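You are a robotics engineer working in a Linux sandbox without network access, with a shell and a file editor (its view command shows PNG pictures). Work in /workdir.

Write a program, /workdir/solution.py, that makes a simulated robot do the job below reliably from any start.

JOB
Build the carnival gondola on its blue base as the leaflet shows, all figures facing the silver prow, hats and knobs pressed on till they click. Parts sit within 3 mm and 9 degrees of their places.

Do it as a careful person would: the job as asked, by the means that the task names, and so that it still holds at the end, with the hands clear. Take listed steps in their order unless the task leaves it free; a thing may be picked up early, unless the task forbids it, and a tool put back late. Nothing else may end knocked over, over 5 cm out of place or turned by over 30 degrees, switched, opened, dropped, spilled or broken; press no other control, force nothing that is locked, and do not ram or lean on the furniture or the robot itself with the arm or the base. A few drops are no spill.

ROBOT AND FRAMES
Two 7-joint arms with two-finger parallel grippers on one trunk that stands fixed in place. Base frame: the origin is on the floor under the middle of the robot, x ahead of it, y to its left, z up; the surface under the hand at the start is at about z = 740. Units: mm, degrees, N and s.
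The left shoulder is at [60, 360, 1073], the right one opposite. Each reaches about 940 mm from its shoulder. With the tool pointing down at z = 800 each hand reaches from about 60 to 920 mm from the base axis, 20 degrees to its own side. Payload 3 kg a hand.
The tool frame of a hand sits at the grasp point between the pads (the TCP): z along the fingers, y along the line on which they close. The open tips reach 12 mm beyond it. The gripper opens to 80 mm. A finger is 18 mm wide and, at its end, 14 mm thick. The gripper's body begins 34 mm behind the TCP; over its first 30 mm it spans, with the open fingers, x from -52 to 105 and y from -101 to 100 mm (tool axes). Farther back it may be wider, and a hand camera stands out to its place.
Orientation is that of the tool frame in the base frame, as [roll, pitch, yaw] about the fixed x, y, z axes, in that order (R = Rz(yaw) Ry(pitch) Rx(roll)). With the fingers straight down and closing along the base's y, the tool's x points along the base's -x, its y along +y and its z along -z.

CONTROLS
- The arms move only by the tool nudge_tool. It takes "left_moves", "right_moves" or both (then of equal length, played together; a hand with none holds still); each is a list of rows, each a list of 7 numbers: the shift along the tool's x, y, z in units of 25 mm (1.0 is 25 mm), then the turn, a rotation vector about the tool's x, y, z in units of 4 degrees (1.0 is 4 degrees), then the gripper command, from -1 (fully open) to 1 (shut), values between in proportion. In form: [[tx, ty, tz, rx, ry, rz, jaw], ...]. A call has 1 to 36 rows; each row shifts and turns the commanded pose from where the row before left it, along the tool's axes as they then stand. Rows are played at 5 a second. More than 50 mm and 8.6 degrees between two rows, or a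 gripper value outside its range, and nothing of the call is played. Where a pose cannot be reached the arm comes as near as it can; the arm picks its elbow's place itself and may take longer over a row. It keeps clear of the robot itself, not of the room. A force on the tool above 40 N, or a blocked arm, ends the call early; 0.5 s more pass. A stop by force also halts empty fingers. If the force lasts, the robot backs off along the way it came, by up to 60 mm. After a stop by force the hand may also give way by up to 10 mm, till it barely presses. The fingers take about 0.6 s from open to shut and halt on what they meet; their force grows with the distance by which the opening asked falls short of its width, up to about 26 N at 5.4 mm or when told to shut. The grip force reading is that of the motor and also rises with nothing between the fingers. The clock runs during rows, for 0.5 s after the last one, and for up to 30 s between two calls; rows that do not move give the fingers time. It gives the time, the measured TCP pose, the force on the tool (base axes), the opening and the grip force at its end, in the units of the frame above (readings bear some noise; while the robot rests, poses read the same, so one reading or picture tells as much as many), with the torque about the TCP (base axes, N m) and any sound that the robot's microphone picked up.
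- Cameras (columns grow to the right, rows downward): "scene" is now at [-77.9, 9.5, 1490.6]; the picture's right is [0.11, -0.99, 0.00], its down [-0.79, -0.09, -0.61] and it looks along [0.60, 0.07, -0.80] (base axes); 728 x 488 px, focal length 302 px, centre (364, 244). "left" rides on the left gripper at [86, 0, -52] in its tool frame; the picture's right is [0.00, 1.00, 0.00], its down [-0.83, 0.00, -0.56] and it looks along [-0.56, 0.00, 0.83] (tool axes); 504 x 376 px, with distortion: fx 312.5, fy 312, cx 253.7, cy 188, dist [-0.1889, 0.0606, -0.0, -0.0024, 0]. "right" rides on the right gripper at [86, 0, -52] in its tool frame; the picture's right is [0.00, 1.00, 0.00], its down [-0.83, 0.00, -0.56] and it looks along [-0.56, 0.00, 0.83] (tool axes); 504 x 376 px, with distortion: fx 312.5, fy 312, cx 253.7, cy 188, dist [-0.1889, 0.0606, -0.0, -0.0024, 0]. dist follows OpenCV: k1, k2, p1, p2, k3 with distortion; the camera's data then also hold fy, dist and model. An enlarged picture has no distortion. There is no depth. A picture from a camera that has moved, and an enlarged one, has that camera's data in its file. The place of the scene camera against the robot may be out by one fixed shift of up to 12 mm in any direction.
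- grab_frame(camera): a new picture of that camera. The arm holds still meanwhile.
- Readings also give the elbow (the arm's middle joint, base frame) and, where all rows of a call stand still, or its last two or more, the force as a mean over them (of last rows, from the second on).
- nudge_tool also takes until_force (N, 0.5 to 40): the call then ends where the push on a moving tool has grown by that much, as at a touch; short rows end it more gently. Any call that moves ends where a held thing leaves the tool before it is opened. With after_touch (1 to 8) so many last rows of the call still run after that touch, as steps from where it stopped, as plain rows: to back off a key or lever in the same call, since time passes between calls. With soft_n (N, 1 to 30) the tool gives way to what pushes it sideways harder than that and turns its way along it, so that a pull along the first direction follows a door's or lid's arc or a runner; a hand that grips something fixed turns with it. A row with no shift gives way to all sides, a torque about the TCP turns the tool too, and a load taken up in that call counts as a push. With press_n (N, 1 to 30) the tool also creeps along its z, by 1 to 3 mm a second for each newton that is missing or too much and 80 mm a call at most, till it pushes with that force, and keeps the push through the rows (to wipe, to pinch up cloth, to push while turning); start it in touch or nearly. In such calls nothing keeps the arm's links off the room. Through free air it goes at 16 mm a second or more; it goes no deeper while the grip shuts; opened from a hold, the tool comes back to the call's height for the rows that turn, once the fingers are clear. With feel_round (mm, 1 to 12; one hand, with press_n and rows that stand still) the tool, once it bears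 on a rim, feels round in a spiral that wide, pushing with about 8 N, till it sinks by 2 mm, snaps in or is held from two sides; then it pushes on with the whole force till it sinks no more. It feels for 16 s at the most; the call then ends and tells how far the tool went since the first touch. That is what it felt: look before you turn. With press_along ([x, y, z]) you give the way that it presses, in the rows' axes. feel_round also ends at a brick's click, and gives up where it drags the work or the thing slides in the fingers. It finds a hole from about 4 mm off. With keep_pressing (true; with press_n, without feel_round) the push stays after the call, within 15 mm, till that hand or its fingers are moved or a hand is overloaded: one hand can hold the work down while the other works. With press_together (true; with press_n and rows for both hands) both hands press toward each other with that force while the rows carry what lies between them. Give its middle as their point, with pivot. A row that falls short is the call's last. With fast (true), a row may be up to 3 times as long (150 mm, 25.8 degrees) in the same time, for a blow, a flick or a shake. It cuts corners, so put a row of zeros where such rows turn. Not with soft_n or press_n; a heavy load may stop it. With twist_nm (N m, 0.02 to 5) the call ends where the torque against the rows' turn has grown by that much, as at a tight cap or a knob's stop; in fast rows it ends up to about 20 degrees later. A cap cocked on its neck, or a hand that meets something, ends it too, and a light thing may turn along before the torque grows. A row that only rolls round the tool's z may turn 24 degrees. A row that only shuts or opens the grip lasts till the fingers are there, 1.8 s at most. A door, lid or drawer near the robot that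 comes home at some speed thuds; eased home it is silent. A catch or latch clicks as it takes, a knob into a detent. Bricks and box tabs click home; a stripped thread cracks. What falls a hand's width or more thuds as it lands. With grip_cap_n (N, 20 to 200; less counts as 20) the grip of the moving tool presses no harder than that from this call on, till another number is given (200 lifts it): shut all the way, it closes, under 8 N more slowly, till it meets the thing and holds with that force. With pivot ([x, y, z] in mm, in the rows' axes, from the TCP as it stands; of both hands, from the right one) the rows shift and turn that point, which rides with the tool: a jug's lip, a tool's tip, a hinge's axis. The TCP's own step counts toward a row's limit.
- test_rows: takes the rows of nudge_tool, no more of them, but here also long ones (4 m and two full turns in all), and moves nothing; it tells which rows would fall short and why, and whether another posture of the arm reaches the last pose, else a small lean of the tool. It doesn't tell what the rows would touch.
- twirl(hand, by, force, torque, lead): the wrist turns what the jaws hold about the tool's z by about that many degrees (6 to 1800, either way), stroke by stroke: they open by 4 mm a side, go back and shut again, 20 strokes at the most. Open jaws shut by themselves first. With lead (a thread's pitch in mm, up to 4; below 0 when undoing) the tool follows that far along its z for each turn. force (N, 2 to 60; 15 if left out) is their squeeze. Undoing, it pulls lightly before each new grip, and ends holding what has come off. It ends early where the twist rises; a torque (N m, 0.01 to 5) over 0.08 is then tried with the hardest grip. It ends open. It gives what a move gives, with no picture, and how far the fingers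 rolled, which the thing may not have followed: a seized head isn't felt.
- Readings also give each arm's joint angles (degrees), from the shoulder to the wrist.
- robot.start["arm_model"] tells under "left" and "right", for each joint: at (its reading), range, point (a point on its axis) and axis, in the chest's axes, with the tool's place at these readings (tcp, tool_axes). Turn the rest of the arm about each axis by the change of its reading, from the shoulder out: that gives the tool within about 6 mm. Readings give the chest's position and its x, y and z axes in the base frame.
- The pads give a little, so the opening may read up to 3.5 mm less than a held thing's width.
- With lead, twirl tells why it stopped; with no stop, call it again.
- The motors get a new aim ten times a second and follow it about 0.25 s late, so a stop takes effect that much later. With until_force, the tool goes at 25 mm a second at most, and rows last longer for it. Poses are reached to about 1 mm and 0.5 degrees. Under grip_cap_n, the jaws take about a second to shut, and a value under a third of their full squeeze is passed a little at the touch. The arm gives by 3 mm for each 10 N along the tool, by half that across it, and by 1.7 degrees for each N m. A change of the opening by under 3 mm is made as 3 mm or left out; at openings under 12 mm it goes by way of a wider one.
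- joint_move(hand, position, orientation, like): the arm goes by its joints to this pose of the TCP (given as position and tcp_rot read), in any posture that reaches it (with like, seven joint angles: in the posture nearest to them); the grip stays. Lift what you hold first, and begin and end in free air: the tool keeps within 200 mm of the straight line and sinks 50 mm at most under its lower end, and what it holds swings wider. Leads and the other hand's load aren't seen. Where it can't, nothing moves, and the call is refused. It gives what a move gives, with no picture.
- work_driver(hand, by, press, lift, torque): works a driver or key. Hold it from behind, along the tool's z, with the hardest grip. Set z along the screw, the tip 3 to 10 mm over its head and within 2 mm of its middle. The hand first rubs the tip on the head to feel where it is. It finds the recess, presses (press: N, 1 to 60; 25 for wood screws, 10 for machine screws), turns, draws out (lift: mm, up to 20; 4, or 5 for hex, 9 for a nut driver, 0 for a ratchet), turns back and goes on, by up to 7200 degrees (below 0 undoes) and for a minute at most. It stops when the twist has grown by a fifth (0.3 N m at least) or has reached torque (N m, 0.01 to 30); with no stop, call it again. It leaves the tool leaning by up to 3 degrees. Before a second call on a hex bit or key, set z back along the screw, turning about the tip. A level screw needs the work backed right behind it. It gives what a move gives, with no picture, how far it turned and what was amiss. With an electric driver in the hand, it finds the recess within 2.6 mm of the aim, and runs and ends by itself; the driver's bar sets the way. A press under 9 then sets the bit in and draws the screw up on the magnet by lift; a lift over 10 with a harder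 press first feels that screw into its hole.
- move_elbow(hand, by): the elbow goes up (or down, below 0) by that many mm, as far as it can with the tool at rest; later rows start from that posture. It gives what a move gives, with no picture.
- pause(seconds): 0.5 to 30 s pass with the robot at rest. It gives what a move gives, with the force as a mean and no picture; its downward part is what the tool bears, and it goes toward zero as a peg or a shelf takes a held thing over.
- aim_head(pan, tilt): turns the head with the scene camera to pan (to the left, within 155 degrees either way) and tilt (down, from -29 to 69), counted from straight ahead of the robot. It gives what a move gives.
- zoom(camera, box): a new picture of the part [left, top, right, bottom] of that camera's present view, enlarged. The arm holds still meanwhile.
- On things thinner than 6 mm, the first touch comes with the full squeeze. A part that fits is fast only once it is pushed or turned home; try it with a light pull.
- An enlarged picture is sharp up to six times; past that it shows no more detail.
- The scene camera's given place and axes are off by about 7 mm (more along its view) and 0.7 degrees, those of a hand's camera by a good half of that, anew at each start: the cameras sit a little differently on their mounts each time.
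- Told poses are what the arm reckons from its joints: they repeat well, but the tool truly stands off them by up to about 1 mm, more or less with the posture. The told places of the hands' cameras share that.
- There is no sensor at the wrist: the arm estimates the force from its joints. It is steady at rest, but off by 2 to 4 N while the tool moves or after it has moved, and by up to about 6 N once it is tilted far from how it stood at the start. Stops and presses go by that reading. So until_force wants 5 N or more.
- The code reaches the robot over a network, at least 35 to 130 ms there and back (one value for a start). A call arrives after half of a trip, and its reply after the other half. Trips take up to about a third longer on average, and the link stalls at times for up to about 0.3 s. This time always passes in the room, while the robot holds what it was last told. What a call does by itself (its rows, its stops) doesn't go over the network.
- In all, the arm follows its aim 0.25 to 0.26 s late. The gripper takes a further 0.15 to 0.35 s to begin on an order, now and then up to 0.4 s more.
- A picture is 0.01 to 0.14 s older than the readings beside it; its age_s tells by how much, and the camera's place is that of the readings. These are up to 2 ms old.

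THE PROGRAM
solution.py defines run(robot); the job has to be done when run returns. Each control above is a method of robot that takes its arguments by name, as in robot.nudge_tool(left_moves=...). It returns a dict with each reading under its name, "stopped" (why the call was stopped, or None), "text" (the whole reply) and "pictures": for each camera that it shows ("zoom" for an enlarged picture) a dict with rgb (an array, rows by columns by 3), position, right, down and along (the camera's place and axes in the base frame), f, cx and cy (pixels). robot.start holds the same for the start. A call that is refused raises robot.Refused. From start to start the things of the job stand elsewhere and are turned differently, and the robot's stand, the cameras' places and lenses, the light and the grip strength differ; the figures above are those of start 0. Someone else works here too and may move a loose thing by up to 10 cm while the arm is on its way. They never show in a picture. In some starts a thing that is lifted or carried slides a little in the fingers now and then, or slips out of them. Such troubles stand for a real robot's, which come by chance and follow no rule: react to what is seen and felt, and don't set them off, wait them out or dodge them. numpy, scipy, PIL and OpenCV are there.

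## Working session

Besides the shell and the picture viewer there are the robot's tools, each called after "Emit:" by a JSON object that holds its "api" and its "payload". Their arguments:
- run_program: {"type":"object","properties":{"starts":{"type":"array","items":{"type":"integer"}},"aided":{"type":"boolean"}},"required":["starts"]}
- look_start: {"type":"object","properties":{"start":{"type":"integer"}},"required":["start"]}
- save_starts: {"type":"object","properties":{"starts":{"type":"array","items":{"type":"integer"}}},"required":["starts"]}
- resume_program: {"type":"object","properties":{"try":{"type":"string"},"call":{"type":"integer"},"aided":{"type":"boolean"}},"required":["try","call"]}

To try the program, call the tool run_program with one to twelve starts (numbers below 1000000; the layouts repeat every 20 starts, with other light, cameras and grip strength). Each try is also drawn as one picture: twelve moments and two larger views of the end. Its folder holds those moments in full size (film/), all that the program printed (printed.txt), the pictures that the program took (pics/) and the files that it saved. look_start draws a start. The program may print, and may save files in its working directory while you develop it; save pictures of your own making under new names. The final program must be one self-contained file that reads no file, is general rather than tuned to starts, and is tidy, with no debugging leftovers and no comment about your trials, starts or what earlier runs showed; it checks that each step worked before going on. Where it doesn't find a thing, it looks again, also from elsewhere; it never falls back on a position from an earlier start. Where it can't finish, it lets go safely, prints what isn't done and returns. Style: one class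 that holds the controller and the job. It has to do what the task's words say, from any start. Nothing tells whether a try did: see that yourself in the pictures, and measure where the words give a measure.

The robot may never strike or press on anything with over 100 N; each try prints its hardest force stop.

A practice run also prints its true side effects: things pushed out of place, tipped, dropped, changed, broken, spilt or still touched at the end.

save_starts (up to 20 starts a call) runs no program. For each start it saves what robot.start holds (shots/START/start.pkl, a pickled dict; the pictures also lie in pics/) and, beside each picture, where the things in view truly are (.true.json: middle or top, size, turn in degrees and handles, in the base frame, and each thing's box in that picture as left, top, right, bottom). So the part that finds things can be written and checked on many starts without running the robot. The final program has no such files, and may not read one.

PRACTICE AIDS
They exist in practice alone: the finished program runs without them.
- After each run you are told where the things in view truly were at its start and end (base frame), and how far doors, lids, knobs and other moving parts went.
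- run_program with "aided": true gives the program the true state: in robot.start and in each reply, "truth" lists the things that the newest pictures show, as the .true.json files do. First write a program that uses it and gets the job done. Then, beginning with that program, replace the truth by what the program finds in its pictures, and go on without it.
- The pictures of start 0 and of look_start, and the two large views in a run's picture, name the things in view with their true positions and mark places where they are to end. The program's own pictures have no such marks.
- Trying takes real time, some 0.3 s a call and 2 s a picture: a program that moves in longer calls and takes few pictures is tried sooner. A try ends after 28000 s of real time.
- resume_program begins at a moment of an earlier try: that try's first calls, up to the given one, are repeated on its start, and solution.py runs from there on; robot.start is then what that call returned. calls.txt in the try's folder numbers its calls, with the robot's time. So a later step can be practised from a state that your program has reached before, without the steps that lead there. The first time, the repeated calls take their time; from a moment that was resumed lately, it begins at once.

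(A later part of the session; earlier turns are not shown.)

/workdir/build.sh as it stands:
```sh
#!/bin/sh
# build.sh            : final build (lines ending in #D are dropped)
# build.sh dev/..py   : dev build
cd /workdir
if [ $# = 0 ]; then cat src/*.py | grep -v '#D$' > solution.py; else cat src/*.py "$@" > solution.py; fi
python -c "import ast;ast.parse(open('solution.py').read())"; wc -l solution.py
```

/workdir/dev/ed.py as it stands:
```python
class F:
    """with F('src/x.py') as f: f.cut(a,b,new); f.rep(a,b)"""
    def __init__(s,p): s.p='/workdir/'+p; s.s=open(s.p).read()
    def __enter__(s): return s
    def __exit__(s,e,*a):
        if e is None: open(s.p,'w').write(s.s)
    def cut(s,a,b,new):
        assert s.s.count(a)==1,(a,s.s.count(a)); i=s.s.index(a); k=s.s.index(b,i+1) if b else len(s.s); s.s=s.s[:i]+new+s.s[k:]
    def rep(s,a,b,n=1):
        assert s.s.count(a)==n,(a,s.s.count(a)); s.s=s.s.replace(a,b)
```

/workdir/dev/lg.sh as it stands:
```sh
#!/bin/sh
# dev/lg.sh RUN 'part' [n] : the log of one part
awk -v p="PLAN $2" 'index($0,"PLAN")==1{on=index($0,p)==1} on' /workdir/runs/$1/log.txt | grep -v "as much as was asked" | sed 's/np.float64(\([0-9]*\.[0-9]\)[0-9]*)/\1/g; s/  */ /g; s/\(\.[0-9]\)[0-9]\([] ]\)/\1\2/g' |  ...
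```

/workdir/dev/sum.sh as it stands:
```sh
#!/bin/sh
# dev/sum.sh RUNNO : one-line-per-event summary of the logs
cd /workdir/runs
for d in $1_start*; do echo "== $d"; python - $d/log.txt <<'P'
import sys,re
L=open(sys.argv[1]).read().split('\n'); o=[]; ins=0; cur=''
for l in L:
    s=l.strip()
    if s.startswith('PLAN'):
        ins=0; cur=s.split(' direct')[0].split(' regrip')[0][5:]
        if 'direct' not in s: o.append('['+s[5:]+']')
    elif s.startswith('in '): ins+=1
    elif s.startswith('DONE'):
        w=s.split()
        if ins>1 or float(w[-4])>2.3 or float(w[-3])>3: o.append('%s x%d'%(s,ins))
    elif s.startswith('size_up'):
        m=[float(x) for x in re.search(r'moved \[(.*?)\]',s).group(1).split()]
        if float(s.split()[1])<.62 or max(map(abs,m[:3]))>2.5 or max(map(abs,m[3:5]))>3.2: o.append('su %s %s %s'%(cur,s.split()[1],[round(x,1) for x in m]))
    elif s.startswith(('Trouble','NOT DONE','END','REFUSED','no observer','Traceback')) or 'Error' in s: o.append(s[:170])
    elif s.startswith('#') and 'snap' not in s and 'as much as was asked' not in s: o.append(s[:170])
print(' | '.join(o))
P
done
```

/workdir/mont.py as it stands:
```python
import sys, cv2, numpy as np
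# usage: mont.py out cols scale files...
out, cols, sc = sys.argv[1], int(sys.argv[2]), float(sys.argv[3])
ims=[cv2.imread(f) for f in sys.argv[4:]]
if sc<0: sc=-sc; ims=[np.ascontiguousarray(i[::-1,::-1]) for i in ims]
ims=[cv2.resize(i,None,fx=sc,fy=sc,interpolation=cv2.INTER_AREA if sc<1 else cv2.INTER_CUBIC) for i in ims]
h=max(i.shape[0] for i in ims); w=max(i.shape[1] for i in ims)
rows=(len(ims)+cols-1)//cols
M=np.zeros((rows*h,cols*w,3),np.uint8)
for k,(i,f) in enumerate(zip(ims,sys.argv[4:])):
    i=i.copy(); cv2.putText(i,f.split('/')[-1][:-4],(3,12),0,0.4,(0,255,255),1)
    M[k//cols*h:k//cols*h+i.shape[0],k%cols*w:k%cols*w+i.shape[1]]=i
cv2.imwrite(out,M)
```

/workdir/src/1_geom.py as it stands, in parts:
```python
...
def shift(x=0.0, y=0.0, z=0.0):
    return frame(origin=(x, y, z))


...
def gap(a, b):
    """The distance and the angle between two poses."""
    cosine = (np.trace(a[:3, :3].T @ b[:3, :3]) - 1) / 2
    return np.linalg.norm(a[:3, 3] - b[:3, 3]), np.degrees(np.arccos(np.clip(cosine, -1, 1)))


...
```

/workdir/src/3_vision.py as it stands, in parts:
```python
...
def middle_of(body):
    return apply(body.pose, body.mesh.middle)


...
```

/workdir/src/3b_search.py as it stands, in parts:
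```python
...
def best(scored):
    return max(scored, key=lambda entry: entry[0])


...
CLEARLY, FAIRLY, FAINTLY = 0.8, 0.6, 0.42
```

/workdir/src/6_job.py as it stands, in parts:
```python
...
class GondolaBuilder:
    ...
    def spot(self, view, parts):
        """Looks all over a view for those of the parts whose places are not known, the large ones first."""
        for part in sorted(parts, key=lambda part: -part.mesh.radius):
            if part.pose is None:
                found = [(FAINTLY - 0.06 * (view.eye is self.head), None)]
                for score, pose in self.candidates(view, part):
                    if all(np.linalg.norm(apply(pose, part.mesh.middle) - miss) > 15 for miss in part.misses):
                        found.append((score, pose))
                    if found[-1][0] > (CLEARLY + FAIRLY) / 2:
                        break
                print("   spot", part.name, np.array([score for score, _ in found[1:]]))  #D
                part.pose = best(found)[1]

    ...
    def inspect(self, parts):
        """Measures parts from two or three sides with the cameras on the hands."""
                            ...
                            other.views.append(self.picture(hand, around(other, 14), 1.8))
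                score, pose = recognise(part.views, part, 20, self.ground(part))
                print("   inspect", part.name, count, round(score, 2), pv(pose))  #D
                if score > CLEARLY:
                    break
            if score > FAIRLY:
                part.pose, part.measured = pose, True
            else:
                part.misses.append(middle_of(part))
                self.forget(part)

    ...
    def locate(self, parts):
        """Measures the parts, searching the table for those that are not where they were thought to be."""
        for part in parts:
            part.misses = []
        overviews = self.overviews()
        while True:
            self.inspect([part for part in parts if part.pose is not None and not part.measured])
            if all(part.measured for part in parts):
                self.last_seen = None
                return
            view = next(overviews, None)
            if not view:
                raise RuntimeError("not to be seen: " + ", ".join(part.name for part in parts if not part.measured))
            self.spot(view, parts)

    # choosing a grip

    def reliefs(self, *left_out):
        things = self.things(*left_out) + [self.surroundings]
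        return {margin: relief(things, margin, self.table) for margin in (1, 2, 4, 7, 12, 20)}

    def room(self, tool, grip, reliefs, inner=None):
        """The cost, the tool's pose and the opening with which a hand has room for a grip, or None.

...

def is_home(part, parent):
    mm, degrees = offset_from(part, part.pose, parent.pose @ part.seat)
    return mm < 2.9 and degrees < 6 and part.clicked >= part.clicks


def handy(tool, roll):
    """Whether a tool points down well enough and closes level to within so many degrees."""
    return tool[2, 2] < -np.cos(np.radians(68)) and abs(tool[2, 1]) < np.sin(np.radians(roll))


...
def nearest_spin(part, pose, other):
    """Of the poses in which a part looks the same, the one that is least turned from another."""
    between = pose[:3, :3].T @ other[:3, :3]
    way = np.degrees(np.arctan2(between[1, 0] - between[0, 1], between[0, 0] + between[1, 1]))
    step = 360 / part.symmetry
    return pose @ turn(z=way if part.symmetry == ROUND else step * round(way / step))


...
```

```bash
cd /workdir; dev/sum.sh 016; grep -h "^calib\|^base" runs/016*/log.txt
```

```text
== 016_start2
Trouble: SABOTAGE curl | [curl handover left 1.77 34 34 tilts [0, 18] call 203] | Trouble: SABOTAGE comb | # 345 joint_move ['heard: thud'] | [comb handover right 5.24 23 23 tilts [40, 84] call 407] | su comb handover right 5.24 23 23 tilts [40, 84] call 407 0.46 [-0.2, -5.2, -4.6, -16.8, -2.1, 3.3] | su comb handover right 5.24 23 23 tilts [40, 84] call 407 0.97 [3.5, 0.3, 2.6, -0.1, -6.0, 0.3] | Trouble: SABOTAGE oar | [oar handover left 1.39 26 26 tilts [0, 83] call 497] | su oar handover left 1.39 26 26 tilts [0, 83] call 497 0.58 [0.0, -0.2, -0.8, 0.2, 2.1, 0.2] | NOT DONE oar 2.16 2.2 t 927.9 | END not done: [] t 948.7 cpu 303
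== 016_start6
# 235 nudge_tool ['heard: thud'] | Trouble: SABOTAGE straw hat | [straw hat handover right 1.24 46 46 tilts [0, 100] call 255] | # 316 nudge_tool ['heard: thud'] | Trouble: SABOTAGE black hat | [black hat handover right 3.51 48 48 tilts [40, 98] call 337] | END not done: [] t 613.5 cpu 88
calib 0.6650457603790144
calib 0.6691524723612837
base [532.59 -20.84 765.93] [0.81 0.78]
calib 0.6546582303535547
calib 0.6351367733734794
base [533.31 -20.33 767.26] [0.78 0.8 ]
```

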